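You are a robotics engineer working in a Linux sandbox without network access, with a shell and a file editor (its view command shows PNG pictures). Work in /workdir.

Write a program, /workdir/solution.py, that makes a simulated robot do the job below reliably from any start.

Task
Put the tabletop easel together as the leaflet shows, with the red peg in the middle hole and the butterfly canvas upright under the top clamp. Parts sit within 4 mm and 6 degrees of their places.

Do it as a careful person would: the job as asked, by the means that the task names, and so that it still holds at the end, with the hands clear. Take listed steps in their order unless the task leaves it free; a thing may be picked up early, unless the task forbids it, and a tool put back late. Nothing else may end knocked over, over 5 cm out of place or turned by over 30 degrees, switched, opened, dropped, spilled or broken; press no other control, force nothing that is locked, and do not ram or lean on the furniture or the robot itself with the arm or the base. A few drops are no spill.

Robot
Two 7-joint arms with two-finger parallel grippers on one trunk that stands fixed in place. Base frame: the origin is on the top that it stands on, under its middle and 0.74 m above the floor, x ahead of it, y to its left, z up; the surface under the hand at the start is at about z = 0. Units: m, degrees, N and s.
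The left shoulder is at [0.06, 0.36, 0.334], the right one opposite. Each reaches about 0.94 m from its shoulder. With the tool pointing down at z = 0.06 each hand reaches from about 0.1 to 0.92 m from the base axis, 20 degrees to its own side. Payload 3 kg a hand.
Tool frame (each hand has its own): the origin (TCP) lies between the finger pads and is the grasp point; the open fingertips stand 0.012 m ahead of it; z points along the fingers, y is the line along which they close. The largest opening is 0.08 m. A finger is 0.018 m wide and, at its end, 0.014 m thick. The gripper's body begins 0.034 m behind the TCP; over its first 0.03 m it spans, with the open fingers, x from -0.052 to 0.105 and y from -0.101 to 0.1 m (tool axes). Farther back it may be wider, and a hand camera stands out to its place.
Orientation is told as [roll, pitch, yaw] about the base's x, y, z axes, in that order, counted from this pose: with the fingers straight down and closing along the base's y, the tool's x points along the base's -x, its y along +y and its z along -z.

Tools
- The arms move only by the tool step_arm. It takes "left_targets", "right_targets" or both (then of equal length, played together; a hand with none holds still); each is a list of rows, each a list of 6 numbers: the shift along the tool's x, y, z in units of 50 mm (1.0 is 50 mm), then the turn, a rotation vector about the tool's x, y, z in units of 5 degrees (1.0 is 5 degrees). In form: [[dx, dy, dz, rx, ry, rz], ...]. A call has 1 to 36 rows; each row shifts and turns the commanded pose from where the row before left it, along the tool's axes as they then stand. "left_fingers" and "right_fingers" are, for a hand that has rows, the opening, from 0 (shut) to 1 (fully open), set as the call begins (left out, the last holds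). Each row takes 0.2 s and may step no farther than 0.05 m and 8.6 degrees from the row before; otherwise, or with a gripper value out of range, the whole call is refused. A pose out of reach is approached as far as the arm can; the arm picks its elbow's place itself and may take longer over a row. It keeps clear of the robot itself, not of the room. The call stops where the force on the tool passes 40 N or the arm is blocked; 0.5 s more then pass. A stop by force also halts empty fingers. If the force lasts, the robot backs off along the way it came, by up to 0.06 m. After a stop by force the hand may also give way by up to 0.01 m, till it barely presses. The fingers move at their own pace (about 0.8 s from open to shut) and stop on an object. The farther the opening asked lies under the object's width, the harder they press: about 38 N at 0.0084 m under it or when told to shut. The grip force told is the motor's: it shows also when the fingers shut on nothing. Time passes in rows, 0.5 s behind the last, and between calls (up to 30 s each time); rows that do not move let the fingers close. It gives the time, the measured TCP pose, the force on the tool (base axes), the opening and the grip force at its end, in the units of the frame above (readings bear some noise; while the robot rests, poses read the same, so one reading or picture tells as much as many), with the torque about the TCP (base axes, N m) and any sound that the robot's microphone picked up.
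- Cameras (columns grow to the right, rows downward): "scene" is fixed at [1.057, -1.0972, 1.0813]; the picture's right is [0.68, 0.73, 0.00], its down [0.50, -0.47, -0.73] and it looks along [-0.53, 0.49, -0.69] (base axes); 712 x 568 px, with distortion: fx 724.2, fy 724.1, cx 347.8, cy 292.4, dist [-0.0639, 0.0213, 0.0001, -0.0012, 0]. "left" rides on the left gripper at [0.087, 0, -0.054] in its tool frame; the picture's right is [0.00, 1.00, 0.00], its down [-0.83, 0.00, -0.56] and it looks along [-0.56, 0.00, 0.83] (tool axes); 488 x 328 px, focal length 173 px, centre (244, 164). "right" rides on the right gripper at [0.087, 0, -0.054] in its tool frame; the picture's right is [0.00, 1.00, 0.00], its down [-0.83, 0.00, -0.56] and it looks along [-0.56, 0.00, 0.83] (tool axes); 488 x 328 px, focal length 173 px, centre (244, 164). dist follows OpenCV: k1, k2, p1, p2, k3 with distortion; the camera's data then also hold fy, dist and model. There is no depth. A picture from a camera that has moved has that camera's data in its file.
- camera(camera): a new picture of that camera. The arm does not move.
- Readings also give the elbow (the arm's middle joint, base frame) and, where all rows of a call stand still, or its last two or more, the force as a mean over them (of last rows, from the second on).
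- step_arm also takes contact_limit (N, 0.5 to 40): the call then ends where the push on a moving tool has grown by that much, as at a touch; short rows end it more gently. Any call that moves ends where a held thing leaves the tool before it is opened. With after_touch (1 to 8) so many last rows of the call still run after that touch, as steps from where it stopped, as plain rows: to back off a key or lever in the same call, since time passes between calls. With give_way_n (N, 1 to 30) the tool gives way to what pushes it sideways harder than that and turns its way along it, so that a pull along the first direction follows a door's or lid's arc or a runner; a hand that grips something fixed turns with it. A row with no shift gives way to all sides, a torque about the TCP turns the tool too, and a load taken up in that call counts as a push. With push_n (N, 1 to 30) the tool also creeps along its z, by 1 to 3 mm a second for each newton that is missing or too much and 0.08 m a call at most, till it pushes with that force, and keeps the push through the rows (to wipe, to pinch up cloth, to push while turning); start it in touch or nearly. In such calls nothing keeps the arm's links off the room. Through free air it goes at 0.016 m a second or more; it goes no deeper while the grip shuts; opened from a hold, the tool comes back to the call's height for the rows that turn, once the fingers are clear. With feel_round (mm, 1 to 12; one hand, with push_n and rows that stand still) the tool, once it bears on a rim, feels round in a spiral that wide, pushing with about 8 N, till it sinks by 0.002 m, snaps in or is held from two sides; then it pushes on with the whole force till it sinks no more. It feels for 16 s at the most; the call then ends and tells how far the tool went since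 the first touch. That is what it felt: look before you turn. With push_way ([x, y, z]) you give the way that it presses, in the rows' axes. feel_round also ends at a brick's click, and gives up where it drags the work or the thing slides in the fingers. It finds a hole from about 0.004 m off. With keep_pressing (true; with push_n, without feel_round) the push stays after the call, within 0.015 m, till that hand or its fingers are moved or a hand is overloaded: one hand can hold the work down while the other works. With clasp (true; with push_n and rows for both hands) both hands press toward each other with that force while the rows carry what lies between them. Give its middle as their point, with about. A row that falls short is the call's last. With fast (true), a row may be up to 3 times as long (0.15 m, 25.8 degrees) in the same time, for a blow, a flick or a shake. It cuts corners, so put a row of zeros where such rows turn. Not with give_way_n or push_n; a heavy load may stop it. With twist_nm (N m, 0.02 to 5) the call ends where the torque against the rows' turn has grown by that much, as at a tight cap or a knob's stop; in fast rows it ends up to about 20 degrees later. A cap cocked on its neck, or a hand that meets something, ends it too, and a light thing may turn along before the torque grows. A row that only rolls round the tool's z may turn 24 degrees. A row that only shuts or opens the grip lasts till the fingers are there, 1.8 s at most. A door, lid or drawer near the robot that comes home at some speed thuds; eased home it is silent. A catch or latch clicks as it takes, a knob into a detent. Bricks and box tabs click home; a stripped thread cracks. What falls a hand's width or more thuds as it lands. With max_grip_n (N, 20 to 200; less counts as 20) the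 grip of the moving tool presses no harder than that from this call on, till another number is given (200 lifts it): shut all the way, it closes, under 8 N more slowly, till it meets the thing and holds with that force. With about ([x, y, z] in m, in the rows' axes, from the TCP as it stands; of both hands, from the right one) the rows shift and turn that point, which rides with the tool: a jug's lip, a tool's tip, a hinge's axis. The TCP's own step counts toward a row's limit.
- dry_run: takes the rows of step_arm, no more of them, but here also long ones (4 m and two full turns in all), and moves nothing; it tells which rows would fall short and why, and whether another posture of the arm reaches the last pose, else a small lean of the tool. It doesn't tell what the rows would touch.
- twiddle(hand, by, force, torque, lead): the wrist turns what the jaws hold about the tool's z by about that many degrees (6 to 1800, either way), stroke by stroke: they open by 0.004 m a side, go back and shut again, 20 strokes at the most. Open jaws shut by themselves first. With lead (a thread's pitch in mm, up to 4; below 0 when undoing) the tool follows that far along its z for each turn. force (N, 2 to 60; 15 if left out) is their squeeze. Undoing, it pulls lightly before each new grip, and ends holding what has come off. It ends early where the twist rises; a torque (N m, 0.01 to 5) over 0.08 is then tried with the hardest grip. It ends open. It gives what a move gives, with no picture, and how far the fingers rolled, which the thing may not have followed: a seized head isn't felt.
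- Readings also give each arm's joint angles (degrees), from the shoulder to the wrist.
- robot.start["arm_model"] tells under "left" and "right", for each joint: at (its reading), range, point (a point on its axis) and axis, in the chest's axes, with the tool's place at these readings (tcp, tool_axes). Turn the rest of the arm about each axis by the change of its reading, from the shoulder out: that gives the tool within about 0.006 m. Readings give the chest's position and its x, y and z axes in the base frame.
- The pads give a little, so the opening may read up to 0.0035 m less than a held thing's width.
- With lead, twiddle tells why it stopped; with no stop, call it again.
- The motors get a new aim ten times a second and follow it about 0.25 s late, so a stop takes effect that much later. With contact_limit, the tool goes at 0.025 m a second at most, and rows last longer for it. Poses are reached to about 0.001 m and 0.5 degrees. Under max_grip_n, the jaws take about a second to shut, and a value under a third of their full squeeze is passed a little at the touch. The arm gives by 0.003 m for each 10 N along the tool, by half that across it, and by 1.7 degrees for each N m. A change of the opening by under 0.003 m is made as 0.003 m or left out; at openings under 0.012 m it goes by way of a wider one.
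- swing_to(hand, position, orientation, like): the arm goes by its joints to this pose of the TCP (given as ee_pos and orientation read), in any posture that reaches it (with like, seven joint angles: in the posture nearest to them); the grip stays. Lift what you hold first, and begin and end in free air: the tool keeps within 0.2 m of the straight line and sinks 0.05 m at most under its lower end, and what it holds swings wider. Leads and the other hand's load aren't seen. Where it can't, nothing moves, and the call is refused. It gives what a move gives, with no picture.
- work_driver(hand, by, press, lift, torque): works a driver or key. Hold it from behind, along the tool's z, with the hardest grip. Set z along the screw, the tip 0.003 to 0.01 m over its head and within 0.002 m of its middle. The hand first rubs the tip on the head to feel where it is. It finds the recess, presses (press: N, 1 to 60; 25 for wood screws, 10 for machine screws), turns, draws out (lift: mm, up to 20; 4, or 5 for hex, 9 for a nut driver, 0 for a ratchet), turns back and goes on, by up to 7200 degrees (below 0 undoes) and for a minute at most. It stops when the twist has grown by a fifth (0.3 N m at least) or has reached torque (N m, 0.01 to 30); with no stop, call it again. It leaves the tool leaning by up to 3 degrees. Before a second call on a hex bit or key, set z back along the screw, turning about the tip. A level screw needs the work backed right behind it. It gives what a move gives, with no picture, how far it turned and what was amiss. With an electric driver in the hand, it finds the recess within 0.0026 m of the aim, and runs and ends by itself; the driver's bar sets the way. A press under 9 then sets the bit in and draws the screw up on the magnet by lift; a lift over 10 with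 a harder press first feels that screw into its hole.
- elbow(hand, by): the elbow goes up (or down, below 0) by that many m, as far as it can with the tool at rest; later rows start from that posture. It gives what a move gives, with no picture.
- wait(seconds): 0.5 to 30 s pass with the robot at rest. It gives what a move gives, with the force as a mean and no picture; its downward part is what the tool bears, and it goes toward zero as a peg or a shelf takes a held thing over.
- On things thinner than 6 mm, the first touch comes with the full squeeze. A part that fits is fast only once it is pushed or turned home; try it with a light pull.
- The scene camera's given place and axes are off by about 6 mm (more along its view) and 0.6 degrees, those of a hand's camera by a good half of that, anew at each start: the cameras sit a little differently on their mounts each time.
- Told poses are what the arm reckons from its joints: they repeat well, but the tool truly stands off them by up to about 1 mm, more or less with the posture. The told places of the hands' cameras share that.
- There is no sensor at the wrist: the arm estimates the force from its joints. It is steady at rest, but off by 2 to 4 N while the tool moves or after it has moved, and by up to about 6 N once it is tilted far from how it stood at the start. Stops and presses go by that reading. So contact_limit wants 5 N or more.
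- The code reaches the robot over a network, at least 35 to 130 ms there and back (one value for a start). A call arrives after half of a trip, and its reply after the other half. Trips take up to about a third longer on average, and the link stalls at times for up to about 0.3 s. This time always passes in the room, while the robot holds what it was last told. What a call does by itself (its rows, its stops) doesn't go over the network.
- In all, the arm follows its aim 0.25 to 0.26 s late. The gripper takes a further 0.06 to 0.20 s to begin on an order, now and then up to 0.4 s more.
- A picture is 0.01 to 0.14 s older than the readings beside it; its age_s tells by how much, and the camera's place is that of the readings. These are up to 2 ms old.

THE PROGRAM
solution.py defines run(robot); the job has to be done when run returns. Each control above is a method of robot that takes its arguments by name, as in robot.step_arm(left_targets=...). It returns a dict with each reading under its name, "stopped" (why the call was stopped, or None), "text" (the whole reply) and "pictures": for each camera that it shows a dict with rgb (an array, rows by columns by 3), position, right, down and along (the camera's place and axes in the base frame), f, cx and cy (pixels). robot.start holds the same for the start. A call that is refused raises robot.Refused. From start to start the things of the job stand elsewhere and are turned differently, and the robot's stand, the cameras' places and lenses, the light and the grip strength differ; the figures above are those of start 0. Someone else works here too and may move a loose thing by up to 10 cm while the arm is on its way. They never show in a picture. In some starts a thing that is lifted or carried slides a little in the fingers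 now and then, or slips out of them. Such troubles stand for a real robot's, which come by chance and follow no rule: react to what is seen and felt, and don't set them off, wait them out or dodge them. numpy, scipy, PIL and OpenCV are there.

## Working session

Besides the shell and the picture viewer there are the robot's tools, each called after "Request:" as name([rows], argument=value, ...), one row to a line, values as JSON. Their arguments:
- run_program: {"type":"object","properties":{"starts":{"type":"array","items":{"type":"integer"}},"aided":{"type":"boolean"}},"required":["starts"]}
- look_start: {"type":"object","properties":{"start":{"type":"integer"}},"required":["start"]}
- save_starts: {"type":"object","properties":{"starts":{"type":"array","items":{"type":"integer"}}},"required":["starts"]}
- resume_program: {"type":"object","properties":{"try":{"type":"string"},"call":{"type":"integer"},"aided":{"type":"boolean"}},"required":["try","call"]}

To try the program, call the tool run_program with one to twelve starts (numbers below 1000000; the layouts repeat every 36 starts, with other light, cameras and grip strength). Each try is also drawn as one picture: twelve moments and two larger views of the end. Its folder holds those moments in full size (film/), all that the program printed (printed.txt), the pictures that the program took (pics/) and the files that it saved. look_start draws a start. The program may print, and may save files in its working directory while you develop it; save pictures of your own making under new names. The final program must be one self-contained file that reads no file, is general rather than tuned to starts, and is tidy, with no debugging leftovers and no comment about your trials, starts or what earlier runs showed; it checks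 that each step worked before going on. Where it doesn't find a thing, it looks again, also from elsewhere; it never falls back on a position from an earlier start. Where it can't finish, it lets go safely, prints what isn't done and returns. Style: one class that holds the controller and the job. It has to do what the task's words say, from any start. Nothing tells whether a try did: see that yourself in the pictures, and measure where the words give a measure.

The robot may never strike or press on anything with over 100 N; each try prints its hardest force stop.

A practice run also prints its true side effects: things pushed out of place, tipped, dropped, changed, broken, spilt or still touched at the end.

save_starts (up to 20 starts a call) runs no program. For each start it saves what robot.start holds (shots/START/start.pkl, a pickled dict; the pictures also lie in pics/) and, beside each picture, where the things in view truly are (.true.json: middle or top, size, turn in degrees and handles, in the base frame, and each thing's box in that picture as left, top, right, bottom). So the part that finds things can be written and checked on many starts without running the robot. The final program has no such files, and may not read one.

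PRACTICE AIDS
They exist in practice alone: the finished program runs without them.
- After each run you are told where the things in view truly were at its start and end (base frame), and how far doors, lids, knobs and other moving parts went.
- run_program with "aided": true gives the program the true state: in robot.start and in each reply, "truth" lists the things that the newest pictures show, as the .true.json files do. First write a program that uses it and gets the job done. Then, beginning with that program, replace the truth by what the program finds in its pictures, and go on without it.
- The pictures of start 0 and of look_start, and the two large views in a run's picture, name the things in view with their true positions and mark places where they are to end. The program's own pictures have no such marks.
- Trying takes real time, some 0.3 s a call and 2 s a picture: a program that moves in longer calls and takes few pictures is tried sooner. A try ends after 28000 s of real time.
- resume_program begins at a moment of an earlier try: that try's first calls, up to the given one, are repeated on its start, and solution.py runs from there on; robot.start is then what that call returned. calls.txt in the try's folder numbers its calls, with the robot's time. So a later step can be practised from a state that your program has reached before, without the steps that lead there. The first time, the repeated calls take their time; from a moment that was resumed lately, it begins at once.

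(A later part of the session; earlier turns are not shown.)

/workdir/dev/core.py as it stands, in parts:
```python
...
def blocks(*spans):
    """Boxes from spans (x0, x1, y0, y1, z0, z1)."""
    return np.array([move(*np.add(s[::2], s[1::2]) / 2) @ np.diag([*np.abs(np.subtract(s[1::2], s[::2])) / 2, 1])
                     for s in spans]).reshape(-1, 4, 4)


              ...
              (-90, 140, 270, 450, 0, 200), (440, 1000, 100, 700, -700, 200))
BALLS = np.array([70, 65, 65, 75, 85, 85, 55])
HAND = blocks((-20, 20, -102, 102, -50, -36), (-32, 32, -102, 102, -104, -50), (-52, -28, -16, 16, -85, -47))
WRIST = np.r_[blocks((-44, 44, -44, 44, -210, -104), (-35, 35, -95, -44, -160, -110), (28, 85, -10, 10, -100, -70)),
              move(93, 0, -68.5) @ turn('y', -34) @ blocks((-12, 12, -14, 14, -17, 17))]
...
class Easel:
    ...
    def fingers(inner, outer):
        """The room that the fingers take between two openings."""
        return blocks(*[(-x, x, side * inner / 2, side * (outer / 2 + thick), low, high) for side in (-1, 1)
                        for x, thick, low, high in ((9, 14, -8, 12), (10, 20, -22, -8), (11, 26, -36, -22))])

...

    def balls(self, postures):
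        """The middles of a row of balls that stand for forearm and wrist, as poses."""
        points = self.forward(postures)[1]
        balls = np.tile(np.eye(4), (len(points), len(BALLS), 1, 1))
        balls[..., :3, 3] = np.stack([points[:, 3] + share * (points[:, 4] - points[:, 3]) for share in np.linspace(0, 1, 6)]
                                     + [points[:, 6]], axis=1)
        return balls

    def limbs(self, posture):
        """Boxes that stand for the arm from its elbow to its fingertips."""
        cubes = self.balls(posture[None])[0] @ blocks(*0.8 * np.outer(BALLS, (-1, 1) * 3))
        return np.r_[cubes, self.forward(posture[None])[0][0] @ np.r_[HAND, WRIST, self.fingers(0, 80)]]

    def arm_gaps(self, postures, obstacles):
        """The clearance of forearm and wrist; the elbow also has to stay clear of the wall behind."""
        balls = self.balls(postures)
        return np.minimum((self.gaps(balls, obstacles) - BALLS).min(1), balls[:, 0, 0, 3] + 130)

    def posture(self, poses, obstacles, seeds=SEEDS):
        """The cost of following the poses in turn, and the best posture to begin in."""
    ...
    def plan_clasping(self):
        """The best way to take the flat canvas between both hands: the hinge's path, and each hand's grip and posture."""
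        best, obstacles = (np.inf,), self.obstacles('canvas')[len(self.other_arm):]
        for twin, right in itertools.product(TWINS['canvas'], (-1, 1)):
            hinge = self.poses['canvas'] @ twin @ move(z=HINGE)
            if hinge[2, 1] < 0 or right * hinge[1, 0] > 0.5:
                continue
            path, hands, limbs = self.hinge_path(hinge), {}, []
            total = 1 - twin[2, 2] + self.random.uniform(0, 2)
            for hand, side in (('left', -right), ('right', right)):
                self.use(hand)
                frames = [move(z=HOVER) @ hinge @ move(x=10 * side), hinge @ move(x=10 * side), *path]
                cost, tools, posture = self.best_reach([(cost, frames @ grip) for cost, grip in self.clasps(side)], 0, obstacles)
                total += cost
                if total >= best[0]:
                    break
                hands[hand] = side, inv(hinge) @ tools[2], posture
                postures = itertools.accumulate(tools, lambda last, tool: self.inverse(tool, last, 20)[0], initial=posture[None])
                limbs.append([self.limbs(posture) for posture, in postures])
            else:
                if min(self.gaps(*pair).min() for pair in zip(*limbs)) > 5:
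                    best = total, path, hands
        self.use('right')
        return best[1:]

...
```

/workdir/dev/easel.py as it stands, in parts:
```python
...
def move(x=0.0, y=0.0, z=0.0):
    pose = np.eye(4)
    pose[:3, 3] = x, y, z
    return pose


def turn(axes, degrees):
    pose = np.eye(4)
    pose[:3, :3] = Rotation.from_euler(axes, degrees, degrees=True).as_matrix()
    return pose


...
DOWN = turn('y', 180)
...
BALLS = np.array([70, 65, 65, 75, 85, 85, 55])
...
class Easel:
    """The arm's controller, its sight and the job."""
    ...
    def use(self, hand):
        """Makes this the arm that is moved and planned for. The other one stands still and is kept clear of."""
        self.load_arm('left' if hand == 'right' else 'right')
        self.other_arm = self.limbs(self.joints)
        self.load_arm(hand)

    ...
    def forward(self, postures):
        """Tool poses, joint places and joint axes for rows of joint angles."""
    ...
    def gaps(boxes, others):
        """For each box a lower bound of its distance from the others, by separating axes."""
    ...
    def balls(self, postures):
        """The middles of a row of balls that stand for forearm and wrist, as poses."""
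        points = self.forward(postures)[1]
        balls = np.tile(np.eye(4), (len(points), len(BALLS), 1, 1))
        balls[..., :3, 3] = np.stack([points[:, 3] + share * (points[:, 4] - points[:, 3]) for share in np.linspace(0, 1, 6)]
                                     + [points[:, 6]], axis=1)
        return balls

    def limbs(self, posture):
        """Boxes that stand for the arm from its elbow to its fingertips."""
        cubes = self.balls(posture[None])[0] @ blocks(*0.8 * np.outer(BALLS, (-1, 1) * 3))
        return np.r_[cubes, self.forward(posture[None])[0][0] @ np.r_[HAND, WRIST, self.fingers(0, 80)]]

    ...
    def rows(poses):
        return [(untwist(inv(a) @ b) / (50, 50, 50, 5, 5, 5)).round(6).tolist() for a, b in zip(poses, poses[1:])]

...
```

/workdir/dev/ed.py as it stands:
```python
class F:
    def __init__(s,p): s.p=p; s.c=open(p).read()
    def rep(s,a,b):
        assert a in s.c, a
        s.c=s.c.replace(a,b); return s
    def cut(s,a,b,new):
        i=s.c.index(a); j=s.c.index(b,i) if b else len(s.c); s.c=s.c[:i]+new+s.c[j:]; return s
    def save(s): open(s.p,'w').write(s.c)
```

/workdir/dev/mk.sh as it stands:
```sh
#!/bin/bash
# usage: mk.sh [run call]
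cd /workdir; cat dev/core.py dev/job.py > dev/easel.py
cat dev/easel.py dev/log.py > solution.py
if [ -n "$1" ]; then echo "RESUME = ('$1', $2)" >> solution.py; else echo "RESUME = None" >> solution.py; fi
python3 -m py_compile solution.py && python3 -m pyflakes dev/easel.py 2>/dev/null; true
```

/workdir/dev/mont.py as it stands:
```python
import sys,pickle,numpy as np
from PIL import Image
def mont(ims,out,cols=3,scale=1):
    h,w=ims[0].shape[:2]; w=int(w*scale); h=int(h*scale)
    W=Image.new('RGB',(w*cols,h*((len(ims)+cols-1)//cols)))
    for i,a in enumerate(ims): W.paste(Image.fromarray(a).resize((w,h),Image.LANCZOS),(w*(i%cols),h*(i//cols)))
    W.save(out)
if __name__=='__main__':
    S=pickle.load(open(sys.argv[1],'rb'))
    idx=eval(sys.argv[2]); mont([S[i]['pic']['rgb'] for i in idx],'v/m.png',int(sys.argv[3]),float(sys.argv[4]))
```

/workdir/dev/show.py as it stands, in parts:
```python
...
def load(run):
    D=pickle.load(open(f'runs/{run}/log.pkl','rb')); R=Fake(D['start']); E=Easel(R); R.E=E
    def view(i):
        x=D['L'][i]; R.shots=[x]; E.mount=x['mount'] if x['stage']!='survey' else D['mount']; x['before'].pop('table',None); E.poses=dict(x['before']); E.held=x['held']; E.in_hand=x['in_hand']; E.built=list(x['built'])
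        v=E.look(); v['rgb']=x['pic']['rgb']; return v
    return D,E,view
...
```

View /workdir/runs/042_start77/film.png

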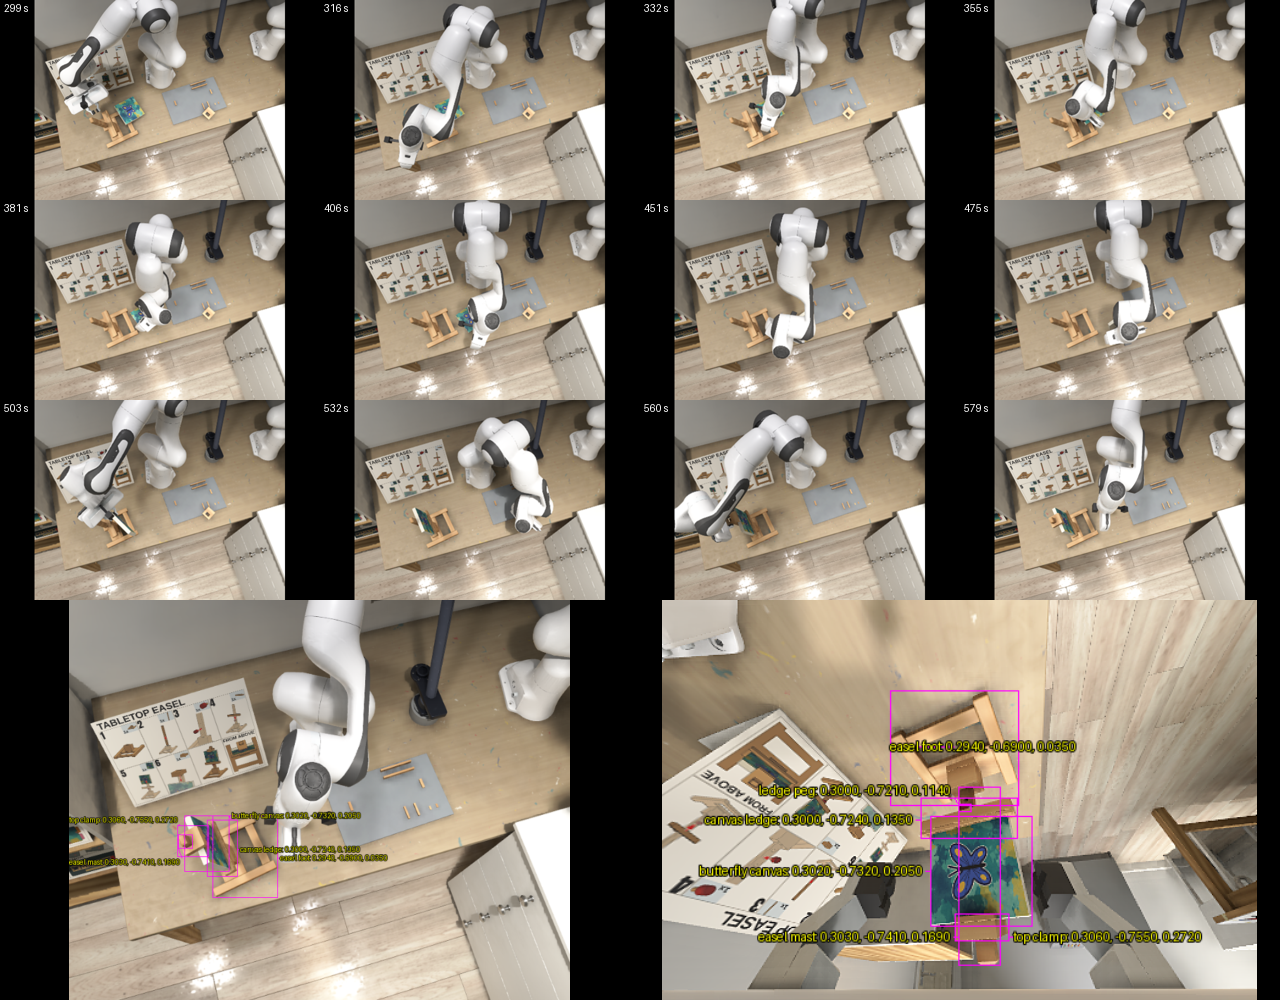

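```bash
cd /workdir && cat dev/show.py; sed -n '/196 pick_up/,/238 put/p' runs/042_start77/notes.txt | cut -c1-220; sed -n '50,90p' runs/042_start77/calls.txt | cut -c1-160
```

```text
from off import *
from mont import mont
def load(run):
    D=pickle.load(open(f'runs/{run}/log.pkl','rb')); R=Fake(D['start']); E=Easel(R); R.E=E
    def view(i):
        x=D['L'][i]; R.shots=[x]; E.mount=x['mount'] if x['stage']!='survey' else D['mount']; x['before'].pop('table',None); E.poses=dict(x['before']); E.held=x['held']; E.in_hand=x['in_hand']; E.built=list(x['built'])
        v=E.look(); v['rgb']=x['pic']['rgb']; return v
    return D,E,view
def draw(E,v,poses,scale=2):
    im=cv2.resize(v['rgb'],None,fx=scale,fy=scale,interpolation=cv2.INTER_CUBIC)
    if not poses: return im
    boxes=np.concatenate([T@SHAPES[n] for n,T in poses.items()])
    for n,T in poses.items():
        e=E.visible(v,n,T,boxes)
        if len(e):
            for u,w in np.round((E.project(v,apply(T,e[:,0]))[0]+.5)*scale-.5).astype(int): im[w:w+1+(scale>2),u:u+2]=(0,0,255)
    return im
if __name__=='__main__':
    D,E,view=load(sys.argv[1]); ims=[]; sc=float(sys.argv[4]); crop=eval(sys.argv[5]) if len(sys.argv)>5 else None
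    for i in eval(sys.argv[2]):
        v=view(i); x=D['L'][i]; P={**x['before'],**({x['held']:x['tool']@x['in_hand']} if x['held'] else {}),**x.get('after',{})}; P.pop('leaflet',None)
        im=draw(E,v,P,sc)
        if crop: im=im[int(crop[2]*sc):int(crop[3]*sc),int(crop[0]*sc):int(crop[1]*sc)]
        im=np.ascontiguousarray(im); cv2.putText(im,f"{i} {x['stage']}",(4,16),0,.55,(255,0,0),2); ims.append(im)
    mont(ims,'v/m.png',int(sys.argv[3]),1)
[196 pick_up canvas] grip plan_placing 0
[196 pick_up canvas] grip plan_parking 0
[199 stand_up] slide err [-0.1  0.  -0.1 -0.   0.   0.1] F [0.3, -2.6, -0.4] w 0.0 q [-18  18 -11 136  -4  62  17] 
[203 stand_up] slide err [-0.3  0.  -0.2  0.  -0.   0.1] F [-0.3, 0.2, -0.1] w 0.0 q [ 64  64  12  71 -13  34  -2] 
[204 stand_up] slide err [ 0.2 -0.1  0.1  0.2 -0.2  0.1] F [-0.1, 0.0, -0.3] w 0.0 q [ 64  65  12  68 -13  35  -3] 
[205 stand_up] slide err [ 0.2  0.4 -0.2 -0.   0.   0.1] F [0.2, -2.4, -0.1] w 0.0 q [-18  28 -10 134  -3  55  16] 
[206 stand_up] slide err [ 0.3  0.2 -0.  -0.  -0.   0. ] F [2.6, -2.7, -0.9] w 0.0 q [-18  27 -10 135  -2  54  17] 
[207 stand_up] PROBE clasp -0.9 [0.0, 1.3, -0.4] [1.1, -3.4, -1.4]
[208 stand_up] PROBE clasp -1.5 [-0.7, 2.7, -1.2] [3.4, -5.4, -0.6]
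[209 stand_up] PROBE clasp -1.8 [-0.9, 2.1, -1.2] [2.4, -4.4, -1.4]
[210 stand_up] PROBE clasp -2.5 [-0.3, 3.4, -1.8] [3.1, -6.3, -1.3]
[211 stand_up] STOP row 4 (left hand): the arm was blocked (forearm on the other arm); the commanded pose is now the me [1.5, -3.3, -0.6] w 0.0 26.2 at [ 364. -526.  176.] t 445.8
[211 stand_up] PROBE clasp -1.5 [0.9, 1.0, 0.1] [1.5, -3.3, -0.6]
[212 stand_up] STOP row 2 (left hand): the arm was blocked (forearm on the other arm); the commanded pose is now the me [0.8, -0.3, 0.4] w 0.0 26.1 at [ 306. -376.  176.] t 446.6
[212 stand_up] slide err [-0.  0.  0.  0. -0. -0.] F [0.8, -0.3, 0.4] w 0.0 q [ 60  45  15  79 -11  45  -3] STOPPED
[213 stand_up] STOP row 3 (left hand): the arm was blocked (arm near the other arm); the commanded pose is now the meas [1.1, -3.7, 0.5] w 0.0 25.6 at [ 366. -530.  176.] t 447.7
[213 stand_up] slide err [ 0.  0.  0. -0. -0. -0.] F [1.1, -3.7, 0.5] w 0.0 q [-16   4 -11 138  -4  76  18] STOPPED
[215 stand_up] TROUBLE the canvas was lost between the hands
[215 start] PROBE entry
[218 start] slide err [-0.4 -0.3 -0.5 -0.  -0.   0.1] F [2.5, -1.4, -1.3] w 14.1 q [-16  -3 -11 135  -5  85  18] 
[218 pick_up canvas] BEGIN
[218 find canvas] BEGIN
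[224 search] refit v [11, 12] 0.84 canvas [ 0.   0.  -0.1 -0.  -0.  -0. ]
[224 search] refit v [11, 12] 0.83 canvas [  4.9 -12.7  -2.5   0.5  -0.2   0.1]
[224 search] refit v [11, 12] 0.83 canvas [-3.9 10.9 -0.8  2.2  0.6 -0.1]
[224 search] refit v [11, 12] 0.48 canvas [-0.4  0.1 -1.3 -0.4  0.6  0.1]
[224 search] PROBE found 0.64
[229 search] refit v [13, 14] 0.85 canvas [ 0. -0.  0.  0.  0. -0.]
[229 search] refit v [13, 14] 0.84 canvas [ 0. -0.  0.  0.  0. -0.]
[229 search] refit v [13, 14] 0.31 canvas [-1.   3.6  0.7 -1.8 -0.6  0.9]
[229 search] refit v [13, 14] 0.53 canvas [ 6.   0.7  3.5 -5.9 -6.1 -1.1]
[229 search] PROBE found 0.64
[229 pick_up canvas] grip plan_placing [  47.    0.  113.   -0. -138.   -0.] 17 39 [-28.  -1. -10. 146.  22.  73.  18.] 0
[232 take canvas] fit v [15] 0.88 canvas [ 0.3  0.7 -0.6  0.7  0.3  0. ]
[232 take canvas] fit v [15] 0.88 canvas [-0.  0. -0.  0.  0. -0.]
[233 take canvas] slide err [ 0.2 -0.5  0.1  0.  -0.1  0. ] F [3.1, -1.0, 0.3] w 38.8 q [-24   5 -12 146  24  69  15] 
[234 take canvas] fit v [15, 16] 0.85 canvas [ 0.8  0.1  0.2  0.1 -0.1  0. ]
[234 take canvas] fit v [16] 0.88 canvas [ 0. -0.  0. -0.  0. -0.]
[235 take canvas] slide err [-0.1 -0.6  0.2 -0.   0.3 -0.1] F [3.4, -2.2, 2.1] w 38.8 q [-24   9 -12 146  26  66  13] 
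[236 take canvas] fit v [15, 16, 17] 0.87 canvas [ 0.8 -0.   0.3 -0.1 -0.1  0. ]
[236 take canvas] fit v [17] 0.86 canvas [ 0.  0.  0. -0.  0. -0.]
[238 take canvas] slide err [ 0.1 -0.2  0.7 -0.1  0.  -0.1] F [4.3, -0.5, -1.2] w 16.7 q [-24   0 -13 146  22  73  18] 
[238 put canvas] BEGIN
50 87.2 s step_arm
51 94.6 s step_arm
52 101.4 s step_arm
53 102.6 s swing_to
54 107.2 s step_arm
55 107.3 s camera
56 110.4 s step_arm
57 113.1 s step_arm
58 115.5 s step_arm
59 118.7 s step_arm
60 120.7 s step_arm
61 122.2 s step_arm
62 124.5 s step_arm
63 125.4 s step_arm
64 127.4 s step_arm
65 127.5 s camera
66 129.8 s step_arm
67 131.4 s swing_to
68 133.0 s swing_to
69 134.6 s swing_to
70 136.0 s swing_to
71 136.1 s camera
72 138.5 s step_arm
73 138.6 s camera
74 140.6 s step_arm
75 140.6 s camera
76 141.7 s step_arm
77 143.6 s step_arm
78 153.1 s step_arm
79 157.8 s step_arm
80 162.7 s step_arm
81 167.0 s step_arm
82 171.4 s step_arm
83 172.8 s swing_to
84 178.2 s step_arm
85 178.3 s camera
86 180.8 s step_arm
87 180.9 s camera
88 182.7 s step_arm
89 184.9 s step_arm
90 185.0 s camera
```

```bash
cd /workdir && OMP_NUM_THREADS=1 python3 dev/show.py 042_start77 "[9,10,11,12,13,14,15,17,18]" 3 1
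```

```text
(no output)
```

View /workdir/v/m.png

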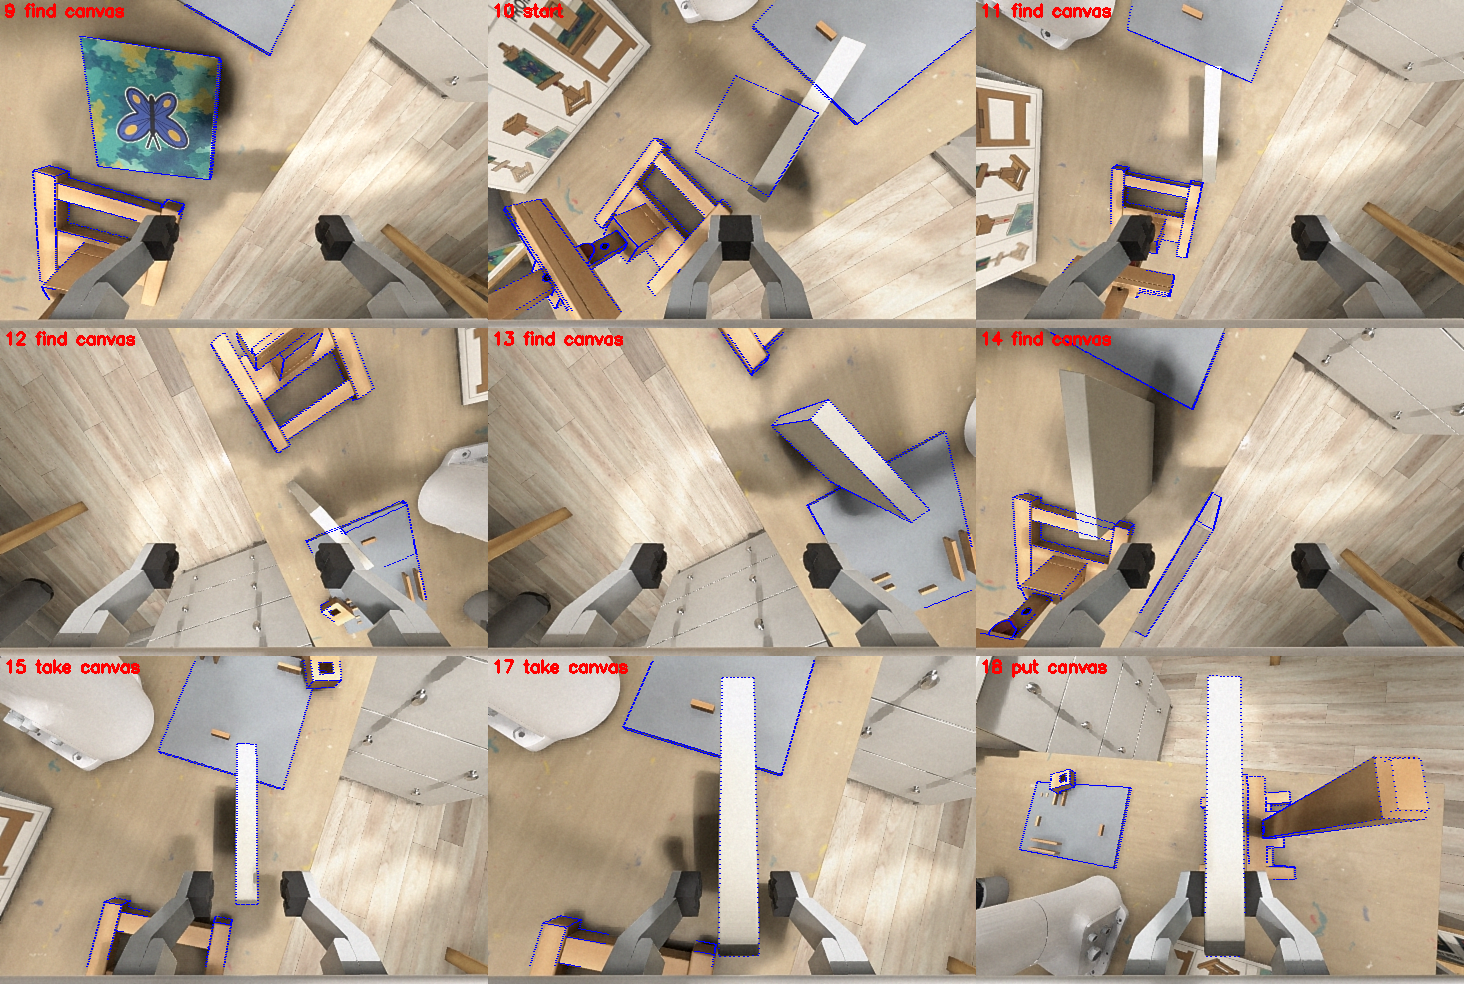

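```bash
cd /workdir && cat dev/off.py; cat > dev/t56.py <<'E'
from show import *
np.set_printoptions(suppress=True, linewidth=200, precision=1)
D,E,view=load('042_start77')
E.use('left'); ql=np.array([60,45,15,79,-11,45,-3.]); L=E.limbs(ql); pl=E.forward(ql[None])[1][0]; bl=E.balls(ql[None])[0][:,:3,3]
E.use('right'); qr=np.array([-16,4,-11,138,-4,76,18.]); R=E.limbs(qr); pr=E.forward(qr[None])[1][0]; br=E.balls(qr[None])[0][:,:3,3]
print(pl,pr,sep='\n')
print(np.array([[E.gaps(a[None],b[None])[0] for b in R] for a in L]).round())
print((norm(bl[:,None]-br[None],axis=2)-BALLS[:,None]-BALLS).round())
E
OMP_NUM_THREADS=1 python3 dev/t56.py; cat dev/t55.py; ls runs/042_start77 runs/042_start77/film
```

```text
import sys,pickle,time,json; sys.path.insert(0,'/workdir/dev')
import easel
from easel import *
np.set_printoptions(suppress=True,linewidth=200,precision=1)
NAMES = {'foot': 'easel foot', 'mast': 'easel mast', 'peg': 'ledge peg', 'ledge': 'canvas ledge', 'canvas': 'butterfly canvas', 'clamp': 'top clamp', 'board': 'easel parts board', 'leaflet': 'easel leaflet'}
MID = {'foot': (0, 0, 35), 'mast': (0, 0, 145), 'peg': (0, 1, 0), 'ledge': (0, -8.5, 12.5), 'canvas': (0, 0, 65), 'clamp': (0, -8.5, 5.5), 'board': (0, 0, 10), 'leaflet': (0, 0, 133)}
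def err(name, pose, truth):
    t = [x for x in truth if x['name'] == NAMES[name]]
    if not t: return np.full(4, np.nan)
    yaw = np.degrees(np.arctan2(pose[1, 0], pose[0, 0]))
    return np.r_[apply(pose, np.array(MID[name])) - np.multiply(t[0]['centre'], 1000), (yaw - t[0]['yaw'] + 180) % 360 - 180]
class Fake:
    def __init__(s,start,shots=()): s.start=start; s.shots=list(shots)
    def camera(s,camera):
        x=s.shots.pop(0); s.E.read(x['read']); return dict(pictures={'right':x['pic']})
def surveyed(path):
    D=pickle.load(open(path,'rb')); R=Fake(D['start'],D['shots']); E=Easel(R); R.E=E
    E.travel=lambda *a,**k:None
    look=E.look
    E.survey(); del E.travel
    return E,sum([x['truth'] or [] for x in D['shots']],[])
if __name__=='__main__':
    out={}
    for s in range(36,48):
        t=time.time(); E,truth=surveyed(f'runs/007_start{s}/survey.pkl')
        print(s,round(time.time()-t,1),*[f'{n[:3]}{err(n,T,truth).round()}' for n,T in E.poses.items()])
        out[s]=E.poses
    pickle.dump(out,open('dev/poses.pkl','wb'))
[[  60.   359.9  334.1]
 [  60.   359.9  334.1]
 [ 171.8  166.4  557.6]
 [ 181.4  106.9  501.2]
 [ 278.4 -247.9  363.7]
 [ 278.4 -247.9  363.7]
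 [ 301.7 -354.7  278.4]]
[[  60.  -360.1  334.1]
 [  60.  -360.1  334.1]
 [  81.2 -366.2  649.4]
 [ 154.6 -403.6  643.7]
 [ 421.9 -543.5  392.2]
 [ 421.9 -543.5  392.2]
 [ 421.9 -551.9  254. ]]
[[399. 430. 458. 478. 498. 526. 559. 560. 548. 608. 536. 545. 495. 420. 571. 570. 569. 571. 570. 569.]
 [332. 364. 391. 411. 431. 459. 492. 497. 485. 545. 473. 482. 432. 366. 508. 507. 506. 508. 507. 506.]
 [261. 293. 321. 341. 360. 388. 421. 427. 415. 475. 403. 412. 362. 305. 438. 437. 436. 438. 437. 436.]
 [182. 214. 242. 262. 282. 309. 342. 344. 332. 392. 320. 329. 279. 233. 355. 354. 353. 355. 354. 353.]
 [129. 135. 163. 183. 203. 231. 263. 260. 248. 308. 236. 245. 195. 162. 271. 270. 269. 271. 270. 269.]
 [156. 110.  92. 112. 132. 160. 192. 190. 178. 238. 166. 175. 125. 101. 201. 200. 199. 201. 200. 199.]
 [265. 219. 169. 110.  52.  77. 109. 105.  93. 153.  81.  90.  40.  48. 116. 115. 114. 116. 115. 114.]
 [353. 306. 256. 198. 139.  89. 102.  80.  68. 128.  68.  74.  34.  98.  91.  90.  89.  91.  90.  89.]
 [297. 251. 201. 142.  84.  61.  93.  83.  71. 131.  59.  68. 104.  86.  94.  93.  92.  94.  93.  92.]
 [312. 266. 216. 157.  99.  56.  89. 107.  95. 155.  83.  92.  42.  53. 118. 117. 116. 118. 117. 116.]
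 [192. 146.  95.  37.  44.  72. 104. 140. 128. 188. 116. 125.  75.  51. 151. 150. 149. 151. 150. 149.]
 [242. 196. 145.  87.  44.  89. 113. 187. 175. 235. 163. 172. 122. 116. 198. 197. 196. 198. 197. 196.]
 [315. 269. 219. 160. 111. 139. 172. 171. 159. 219. 147. 156. 106. 119. 182. 181. 180. 182. 181. 180.]
 [340. 294. 243. 185. 152. 180. 213. 189. 177. 237. 165. 174. 124. 149. 200. 199. 198. 200. 199. 198.]
 [396. 350. 300. 242. 183. 133. 110.  97. 102. 145. 156. 162. 122.  83. 108. 107. 106. 108. 107. 106.]
 [383. 336. 286. 228. 169. 119. 113. 111.  99. 159. 146. 152. 112.  86. 122. 121. 120. 122. 121. 120.]
 [369. 322. 272. 214. 155. 105. 114. 120. 108. 168. 136. 142. 102.  88. 131. 130. 129. 131. 130. 129.]
 [397. 351. 300. 242. 184. 134. 120.  74.  74. 122. 128. 134.  94.  60.  85.  84.  83.  85.  84.  83.]
 [383. 337. 287. 228. 170. 120. 124.  84.  72. 132. 114. 120.  80.  58.  95.  94.  93.  95.  94.  93.]
 [369. 323. 273. 214. 156. 106. 126.  91.  79. 139. 101. 114.  67.  56. 102. 101. 100. 102. 101. 100.]]
[[391. 412. 439. 464. 498. 547. 619.]
 [339. 353. 374. 396. 427. 475. 545.]
 [288. 293. 307. 325. 353. 400. 467.]
 [238. 231. 235. 246. 270. 315. 379.]
 [200. 179. 171. 172. 189. 231. 291.]
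 [188. 152. 128. 115. 123. 160. 214.]
 [272. 217. 168. 123.  99. 111. 122.]]
from show import *
from multiprocessing import Pool
D=pickle.load(open('runs/034_start78/log.pkl','rb')); ALL=pickle.load(open('dev/all36.pkl','rb'))
def job(a):
    lay,x,y=a
    E=Easel(Fake(D['start'])); E.reply=D['L'][-1]['read']; E.use('right')
    P=dict(ALL[lay]); bx=P['board'][0,3]; P['foot']=move(bx+40,-690)@turn('z',-170); P['table']=move(1200)
    for n in STEPS[1:4]: P[n]=P[PLACES[n][0]]@PLACES[n][1]
    E.poses=P; E.built=list(STEPS[:4]); out=''; t=time.process_time()
    for yaw in (0,30,60):
        for z in range(0,40,2):
            P['canvas']=move(bx+x,y,8.6+z)@turn('z',yaw)@turn('x',90)@move(z=-65)
            if E.gaps(P['canvas']@SHAPES['canvas'],E.obstacles('canvas')).min()>0: break
        else: out+='x'; continue
        out+='.' if not E.plan_clasping() else 'O'
    return out,time.process_time()-t
if __name__=='__main__':
  XS=(-140,-70,0,70,140); YS=(60,-100,-250,-400,-460,-510,-560)
  for lay in map(int,sys.argv[1:]):
    print(lay,ALL[lay]['board'][:2,3],XS)
    r=Pool(2).map(job,[(lay,x,y) for y in YS for x in XS])
    for i,y in enumerate(YS): print(y,*[a for a,_ in r[5*i:5*i+5]])
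    print(np.mean([t for _,t in r])/3)
runs/042_start77:
calls.txt
film
film.png
log.pkl
notes.txt
pics
printed.txt
solution.py

runs/042_start77/film:
00_299s.png
01_316s.png
02_332s.png
03_355s.png
04_381s.png
05_406s.png
06_451s.png
07_475s.png
08_503s.png
09_532s.png
10_560s.png
11_579s.png
```

```bash
cd /workdir && sed -n '205,220p' runs/042_start77/calls.txt; ls runs/042_start77/pics | tail -50 | head -30; grep -n "blocked" -r runs/*/notes.txt | cut -c1-200 | head
```

```text
205 432.6 s step_arm
206 434.1 s step_arm
207 436.8 s step_arm
208 439.3 s step_arm
209 441.9 s step_arm
210 444.5 s step_arm
211 445.8 s step_arm
212 446.6 s step_arm
213 447.7 s step_arm
214 449.2 s swing_to
215 450.9 s swing_to
216 450.9 s camera
217 452.1 s step_arm
218 454.1 s step_arm
219 455.5 s step_arm
220 456.9 s swing_to
194_right.json
194_right.png
200_right.json
200_right.png
202_right.json
202_right.png
208_right.json
208_right.png
210_right.json
210_right.png
227_right.json
227_right.png
230_right.json
230_right.png
233_right.json
233_right.png
236_right.json
236_right.png
258_right.json
258_right.png
263_right.json
263_right.png
266_right.json
266_right.png
268_right.json
268_right.png
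272_right.json
272_right.png
275_right.json
275_right.png
runs/042_start77/notes.txt:46:[211 stand_up] STOP row 4 (left hand): the arm was blocked (forearm on the other arm); the commanded pose is now the me [1.5, -3.3, -0.6] w 0.0 26.2 at [ 364. -526.  176.
runs/042_start77/notes.txt:48:[212 stand_up] STOP row 2 (left hand): the arm was blocked (forearm on the other arm); the commanded pose is now the me [0.8, -0.3, 0.4] w 0.0 26.1 at [ 306. -376.  176.]
runs/042_start77/notes.txt:50:[213 stand_up] STOP row 3 (left hand): the arm was blocked (arm near the other arm); the commanded pose is now the meas [1.1, -3.7, 0.5] w 0.0 25.6 at [ 366. -530.  176.]
```

View /workdir/runs/042_start77/film/06_451s.png

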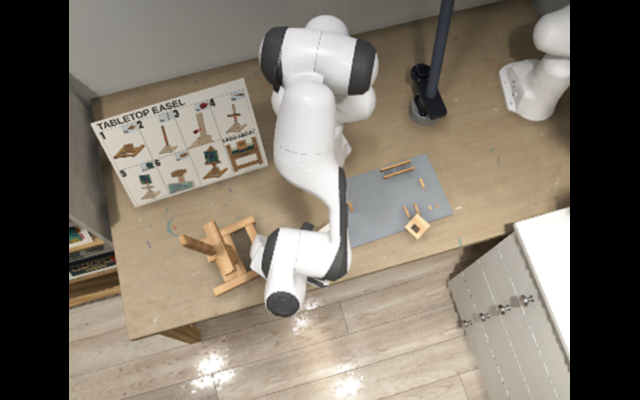

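```bash
cd /workdir && cat >> dev/t56.py <<'E'
ar=E.forward(qr[None])[2][0]; print(ar.round(2).tolist())
E.use('left'); al=E.forward(ql[None])[2][0]; print(al.round(2).tolist())
for p,a,O,n in ((pr,ar,L,'R'),(pl,al,R,'L')):
  for s in (-1,1):
    for back in (0,60,120,180):
        c=p[4]+s*75*a[5]-back*a[4]*np.sign((p[4]-p[3])@a[4])
        print(n,s,back,c.round(),np.array([E.gaps(move(*c)@np.diag([.1,.1,.1,1])[None],o[None])[0] for o in O]).round().astype(int)[:14])
E
OMP_NUM_THREADS=1 python3 dev/t56.py | tail -18
```

```text
[[0.0, 0.0, 1.0], [0.28, 0.96, 0.0], [0.07, -0.02, 1.0], [0.45, 0.89, -0.01], [0.54, -0.29, -0.79], [0.4, 0.91, -0.06], [-0.58, 0.21, -0.79]]
[[0.0, 0.0, -1.0], [0.87, 0.5, 0.0], [-0.35, 0.61, -0.71], [0.93, 0.32, -0.18], [-0.18, 0.82, 0.54], [0.97, 0.23, -0.02], [-0.03, 0.22, 0.98]]
R -1 0 [ 392. -612.  396.] [663 596 525 446 367 296 213 269 257 237 245 254 317 354]
R -1 60 [ 359. -595.  444.] [645 578 508 429 350 279 196 256 244 224 232 241 304 372]
R -1 120 [ 326. -577.  491.] [628 561 490 411 332 261 179 244 232 212 220 229 292 390]
R -1 180 [ 294. -560.  538.] [611 544 473 394 315 244 216 259 220 224 208 217 280 409]
R 1 0 [ 452. -475.  388.] [526 459 388 309 230 159 106 146 134 114 122 169 194 263]
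R 1 60 [ 419. -458.  435.] [508 441 371 292 213 142 113 177 123 142 110 139 182 281]
R 1 120 [ 387. -440.  482.] [491 424 353 274 195 124 160 228 174 193  98 118 178 300]
R 1 180 [ 354. -423.  530.] [474 407 336 257 178 107 207 279 225 244 119 169 229 318]
L -1 0 [ 205. -265.  365.] [222 176 142 162 182 210 243 338 326 386 314 323 273 245]
L -1 60 [ 194. -216.  397.] [190 164 192 212 232 260 292 392 380 440 368 377 327 285]
L -1 120 [ 183. -166.  430.] [181 213 241 261 281 309 342 447 435 495 423 432 382 326]
L -1 180 [ 173. -117.  462.] [231 263 291 311 331 359 391 502 490 550 478 487 437 366]
L 1 0 [ 351. -231.  362.] [226 179 177 197 217 245 277 277 265 325 253 262 212 161]
L 1 60 [ 340. -181.  394.] [193 198 226 246 266 294 327 332 320 380 308 317 267 193]
L 1 120 [ 329. -132.  426.] [216 248 276 296 316 344 376 387 375 435 363 372 322 234]
L 1 180 [318. -82. 458.] [265 297 325 345 365 393 426 441 429 489 417 426 376 274]
```

```bash
cd /workdir && cat dev/easel.py > solution.py && cat >> solution.py <<'E'

def run(robot):
    r = robot.start
    T = {h: move(*np.multiply(r[f'{h}_ee_pos'], 1000)) @ turn('xyz', r[f'{h}_orientation']) @ DOWN for h in ('left', 'right')}
    for h in T: print(h, r[f'{h}_ee_pos'], r[f'{h}_orientation'], r[f'{h}_joint angles'])
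    for shifts in ([(0,0,z) for z in range(0,200,30)], [(0,0,0),(0,0,160),(-30,40,160),(-60,80,160),(-120,160,160)]):
        out = robot.dry_run(**{f'{h}_targets': Easel.rows([move(*s) @ T[h] for s in shifts]) for h in T})
        print({k: v for k, v in out.items() if k not in ('pictures','truth')})
E
```

```text
(no output)
```

Request:
resume_program(try="042_start77", call=206)

```text
start 77: the program ran to its end; ended at 434 s after 2 calls; force stops 0; side effects: none; picture: runs/043_start77/film.png
truly, at the start (base frame, m): easel foot middle [0.241, -0.554, 0.035], turned -130.0 degrees; easel mast middle [0.238, -0.21, 0.021], turned -177.0 degrees; ledge peg middle [0.301, -0.087, 0.015], turned 93.0 degrees; canvas ledge middle [0.326, -0.309, 0.019], turned -74.0 degrees; butterfly canvas middle [0.17, -0.153, 0.071], turned 93.0 degrees; top clamp middle [0.358, -0.158, 0.015], turned -149.0 degrees; easel parts board middle [0.253, -0.209, 0.01], turned 93.0 degrees
truly, at the end (base frame, m): easel foot middle [0.294, -0.69, 0.035], turned -170.0 degrees; easel mast middle [0.303, -0.741, 0.169], turned -170.0 degrees; canvas ledge middle [0.3, -0.725, 0.135], turned -170.0 degrees; butterfly canvas middle [0.29, -0.488, 0.009], turned -158.0 degrees; top clamp middle [0.358, -0.158, 0.015], turned -149.0 degrees; easel parts board middle [0.253, -0.209, 0.01], turned 93.0 degrees; easel leaflet middle [-0.039, -0.742, 0.133], turned 93.0 degrees
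left [0.2999, -0.3961, 0.0171] [-0.5, -13.5, -79.9] [63.9, 65.3, 11.7, 67.7, -12.9, 35.0, -2.6]
right [0.3695, -0.5458, 0.0214] [-17.8, 33.0, -48.0] [-18.0, 27.1, -9.5, 135.3, -2.4, 54.4, 16.8]
{'stopped': None, 'text': 'every row is in reach', 'every row is in reach': ''}
{'stopped': None, 'text': 'left hand would fall short: row 4 (row 4: the arm would meet the other arm; short by 0.061 m and 0.0 degrees; another posture of the arm reaches the last pose)', 'left hand would fall short': 'row 4 (row 4: the arm would meet the other arm; short by 0.061 m and 0.0 degrees; another posture of the arm reaches the last pose)'}
```

View /workdir/runs/043_start77/film.png

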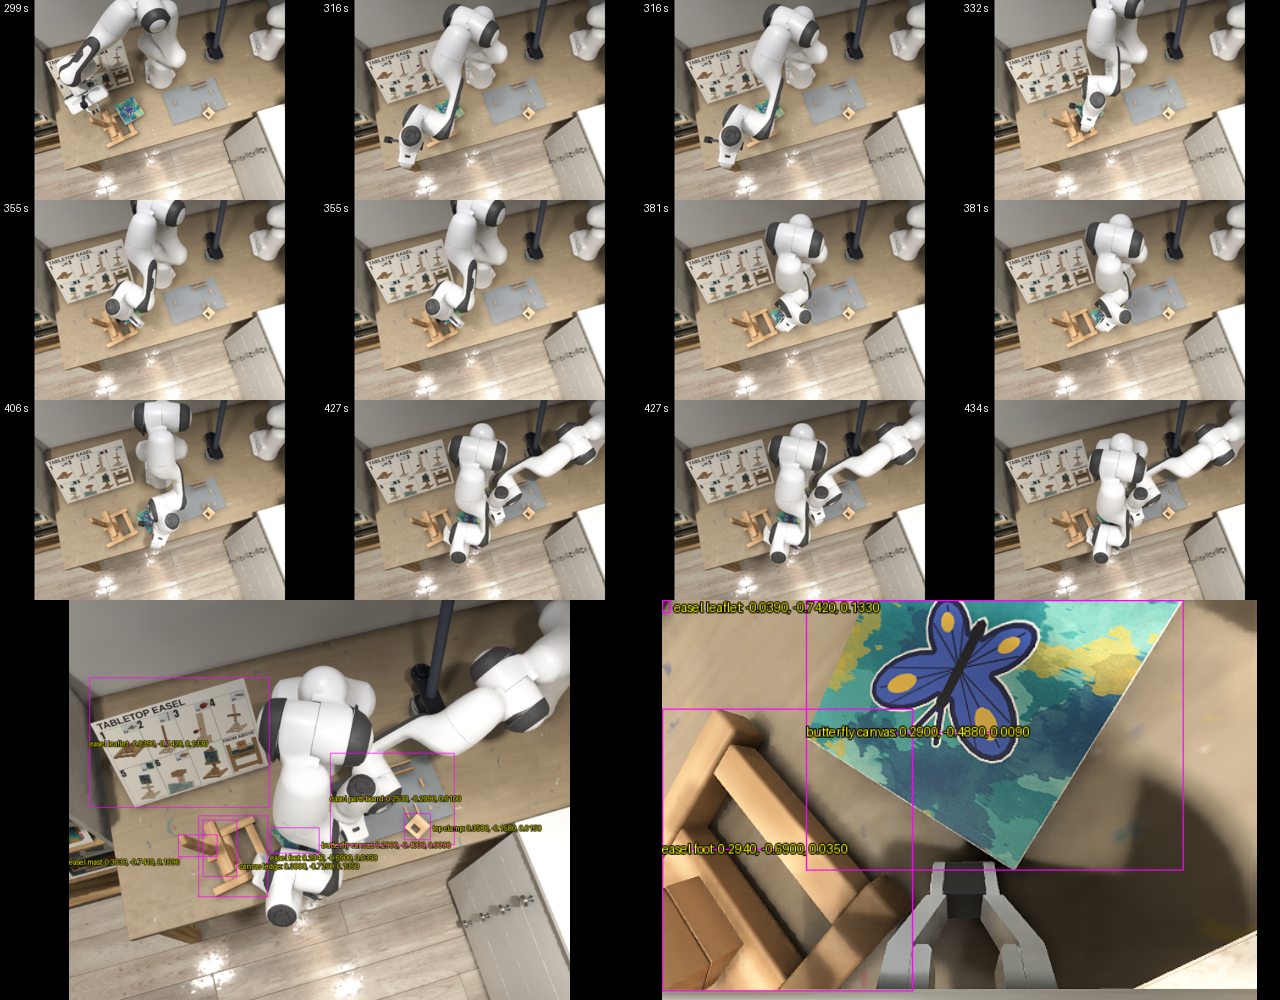

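```bash
cd /workdir && python3 - <<'E'
import sys; sys.path.insert(0,'dev')
from ed import F
f=F('dev/core.py')
f.rep("BALLS = np.array([70, 65, 65, 75, 85, 85, 55])","""# Balls that stand for the forearm: how far along it from the elbow, how far to the side that it bulges to, and the radius.
BALLS = np.array([(0, 0, 70), (0.2, 0, 65), (0.4, 0, 65), (0.6, 0, 70), (0.8, 0, 75), (1, 0, 80), (0.7, 65, 55), (1, 65, 65)])""")
f.rep("blocks((-44, 44, -44, 44, -210, -104)","blocks((-44, 44, -44, 44, -290, -104)")
f.cut('    def balls(self, postures):','    def arm_gaps','''    def balls(self, postures):
        """The middles of the forearm's balls, as poses."""
        _, points, axes = self.forward(postures)
        balls = np.tile(np.eye(4), (len(points), len(BALLS), 1, 1))
        balls[..., :3, 3] = points[:, 3:4] + BALLS[:, :1] * (points[:, 4:5] - points[:, 3:4]) + BALLS[:, 1:2] * axes[:, 5:6]
        return balls

    def limbs(self, posture):
        """Boxes that stand for the arm from its elbow to its fingertips."""
        cubes = self.balls(posture[None])[0] @ blocks(*0.8 * np.outer(BALLS[:, 2], (-1, 1) * 3))
        return np.r_[cubes, self.forward(posture[None])[0][0] @ np.r_[HAND, WRIST, self.fingers(0, 80)]]

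''')
f.rep("(self.gaps(balls, obstacles) - BALLS).min(1)","(self.gaps(balls, obstacles) - BALLS[:, 2]).min(1)")
f.save()
F('dev/t56.py').cut("print((norm(bl",None,"").save()
F('dev/t55.py').rep("; P['table']=move(1200)","; P.pop('table',None)").save()
E
dev/mk.sh; OMP_NUM_THREADS=1 python3 dev/t56.py | tail -21; grep -n "left_joint\|q \[" runs/036_start78/notes.txt | tail -5; grep -c . runs/036_start78/notes.txt
```

```text
[[399. 430. 458. 482. 506. 530. 449. 483. 560. 548. 608. 536. 545. 495. 420. 571. 570. 569. 571. 570. 569.]
 [332. 364. 391. 415. 439. 463. 382. 416. 497. 485. 545. 473. 482. 432. 366. 508. 507. 506. 508. 507. 506.]
 [261. 293. 321. 345. 368. 392. 311. 345. 427. 415. 475. 403. 412. 362. 305. 438. 437. 436. 438. 437. 436.]
 [186. 218. 246. 270. 294. 317. 236. 270. 351. 339. 399. 327. 336. 286. 239. 362. 361. 360. 362. 361. 360.]
 [137. 143. 171. 195. 219. 243. 161. 195. 274. 262. 322. 250. 259. 209. 173. 285. 284. 283. 285. 284. 283.]
 [160. 114.  96. 120. 144. 168.  86. 120. 197. 185. 245. 173. 182. 132. 107. 208. 207. 206. 208. 207. 206.]
 [177. 209. 237. 261. 285. 309. 228. 262. 310. 298. 358. 286. 295. 245. 186. 321. 320. 319. 321. 320. 319.]
 [173. 127. 123. 147. 171. 195. 113. 147. 192. 180. 240. 168. 177. 127.  84. 203. 202. 201. 203. 202. 201.]
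 [353. 306. 256. 202. 147.  93. 185. 101.  80.  68. 128.  68.  74.  34.  98.  91.  90.  89.  91.  90.  89.]
 [297. 251. 201. 146.  92.  65. 130.  46.  83.  71. 131.  59.  68. 104.  86.  94.  93.  92.  94.  93.  92.]
 [312. 266. 216. 161. 107.  60. 145.  68. 107.  95. 155.  83.  92.  42.  53. 118. 117. 116. 118. 117. 116.]
 [114.  67.  47.  58.  52.  76.  33.  43. 140. 128. 188. 116. 125.  75.  51. 151. 150. 149. 151. 150. 149.]
 [242. 196. 145.  91.  52.  93.  74. 132. 187. 175. 235. 163. 172. 122. 116. 198. 197. 196. 198. 197. 196.]
 [315. 269. 219. 164. 119. 143. 148.  96. 171. 159. 219. 147. 156. 106. 119. 182. 181. 180. 182. 181. 180.]
 [340. 294. 243. 189. 160. 184. 172. 137. 189. 177. 237. 165. 174. 124. 149. 200. 199. 198. 200. 199. 198.]
 [396. 350. 300. 246. 191. 137. 229. 145.  97. 102. 145. 156. 162. 122.  83. 108. 107. 106. 108. 107. 106.]
 [383. 336. 286. 232. 177. 123. 215. 131. 111.  99. 159. 146. 152. 112.  86. 122. 121. 120. 122. 121. 120.]
 [369. 322. 272. 218. 163. 109. 201. 117. 120. 108. 168. 136. 142. 102.  88. 131. 130. 129. 131. 130. 129.]
 [397. 351. 300. 246. 192. 138. 229. 146.  74.  74. 122. 128. 134.  94.  60.  85.  84.  83.  85.  84.  83.]
 [383. 337. 287. 232. 178. 124. 215. 132.  84.  72. 132. 114. 120.  80.  58.  95.  94.  93.  95.  94.  93.]
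 [369. 323. 273. 218. 164. 110. 202. 118.  91.  79. 139. 101. 114.  67.  56. 102. 101. 100. 102. 101. 100.]]
20:[394 clasp] slide err [-0.   0.6  0.  -0.  -0.1  0.2] F [0.4, -0.2, 0.2] w 0.0 q [  14   12    8  157   85   11 -128] 
21:[395 clasp] slide err [-0.6  0.7 -0.3 -0.  -0.1  0.1] F [-0.3, -0.5, 0.3] w 0.0 q [  15   12    9  156   84   11 -126] 
22:[399 clasp] slide err [-0.2  0.4 -0.4  0.2  0.1  0. ] F [-1.9, -2.4, 0.7] w 0.0 q [ 38  31  12 125   4  17 -41] 
23:[400 clasp] slide err [-0.3  0.2 -0.4  0.2  0.1  0. ] F [-2.4, -1.4, 0.3] w 0.0 q [ 39  31  12 124   4  17 -40] 
25:[413 clasp] slide err [-0.8  1.1 -0.5 -0.  -0.   0. ] F [0.2, 0.3, 0.4] w 14.0 q [  6 -30   9 164  29  41 -74] 
25
```

```bash
cd /workdir && cat > dev/t57.py <<'E'
from show import *
D,E,view=load('042_start77')
for ql,qr in (([39,31,12,124,4,17,-40],[15,12,9,156,84,11,-126]),([63.9, 65.3, 11.7, 67.7, -12.9, 35.0, -2.6],[-18.0, 27.1, -9.5, 135.3, -2.4, 54.4, 16.8])):
    E.use('left'); L=E.limbs(np.array(ql,float)); E.use('right'); R=E.limbs(np.array(qr,float)); print(E.gaps(L,R).min())
E
OMP_NUM_THREADS=1 python3 dev/t57.py
python3 - <<'E'
import sys; sys.path.insert(0,'dev')
from ed import F
F('dev/core.py').rep("for pair in zip(*limbs)) > 5:","for pair in zip(*limbs)) > 48:").save()
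E
dev/mk.sh; time OMP_NUM_THREADS=1 python3 dev/t55.py 41
```

```text
30.165722244314438
42.697707491593036
41 [ 252.3 -209.3] (-140, -70, 0, 70, 140)
60 xxx ... ... ... xxx
-100 xxx ... ... ... ...
-250 xxx xxx ... ... ...
-400 xxx xxx ... ... ...
-460 xxx xxx ... ... ...
-510 xxx x.. ... ... ...
-560 .xx ... ... ... ...
1.2858346431333332
real	1m13.408s
user	2m14.492s
sys	0m2.590s
```

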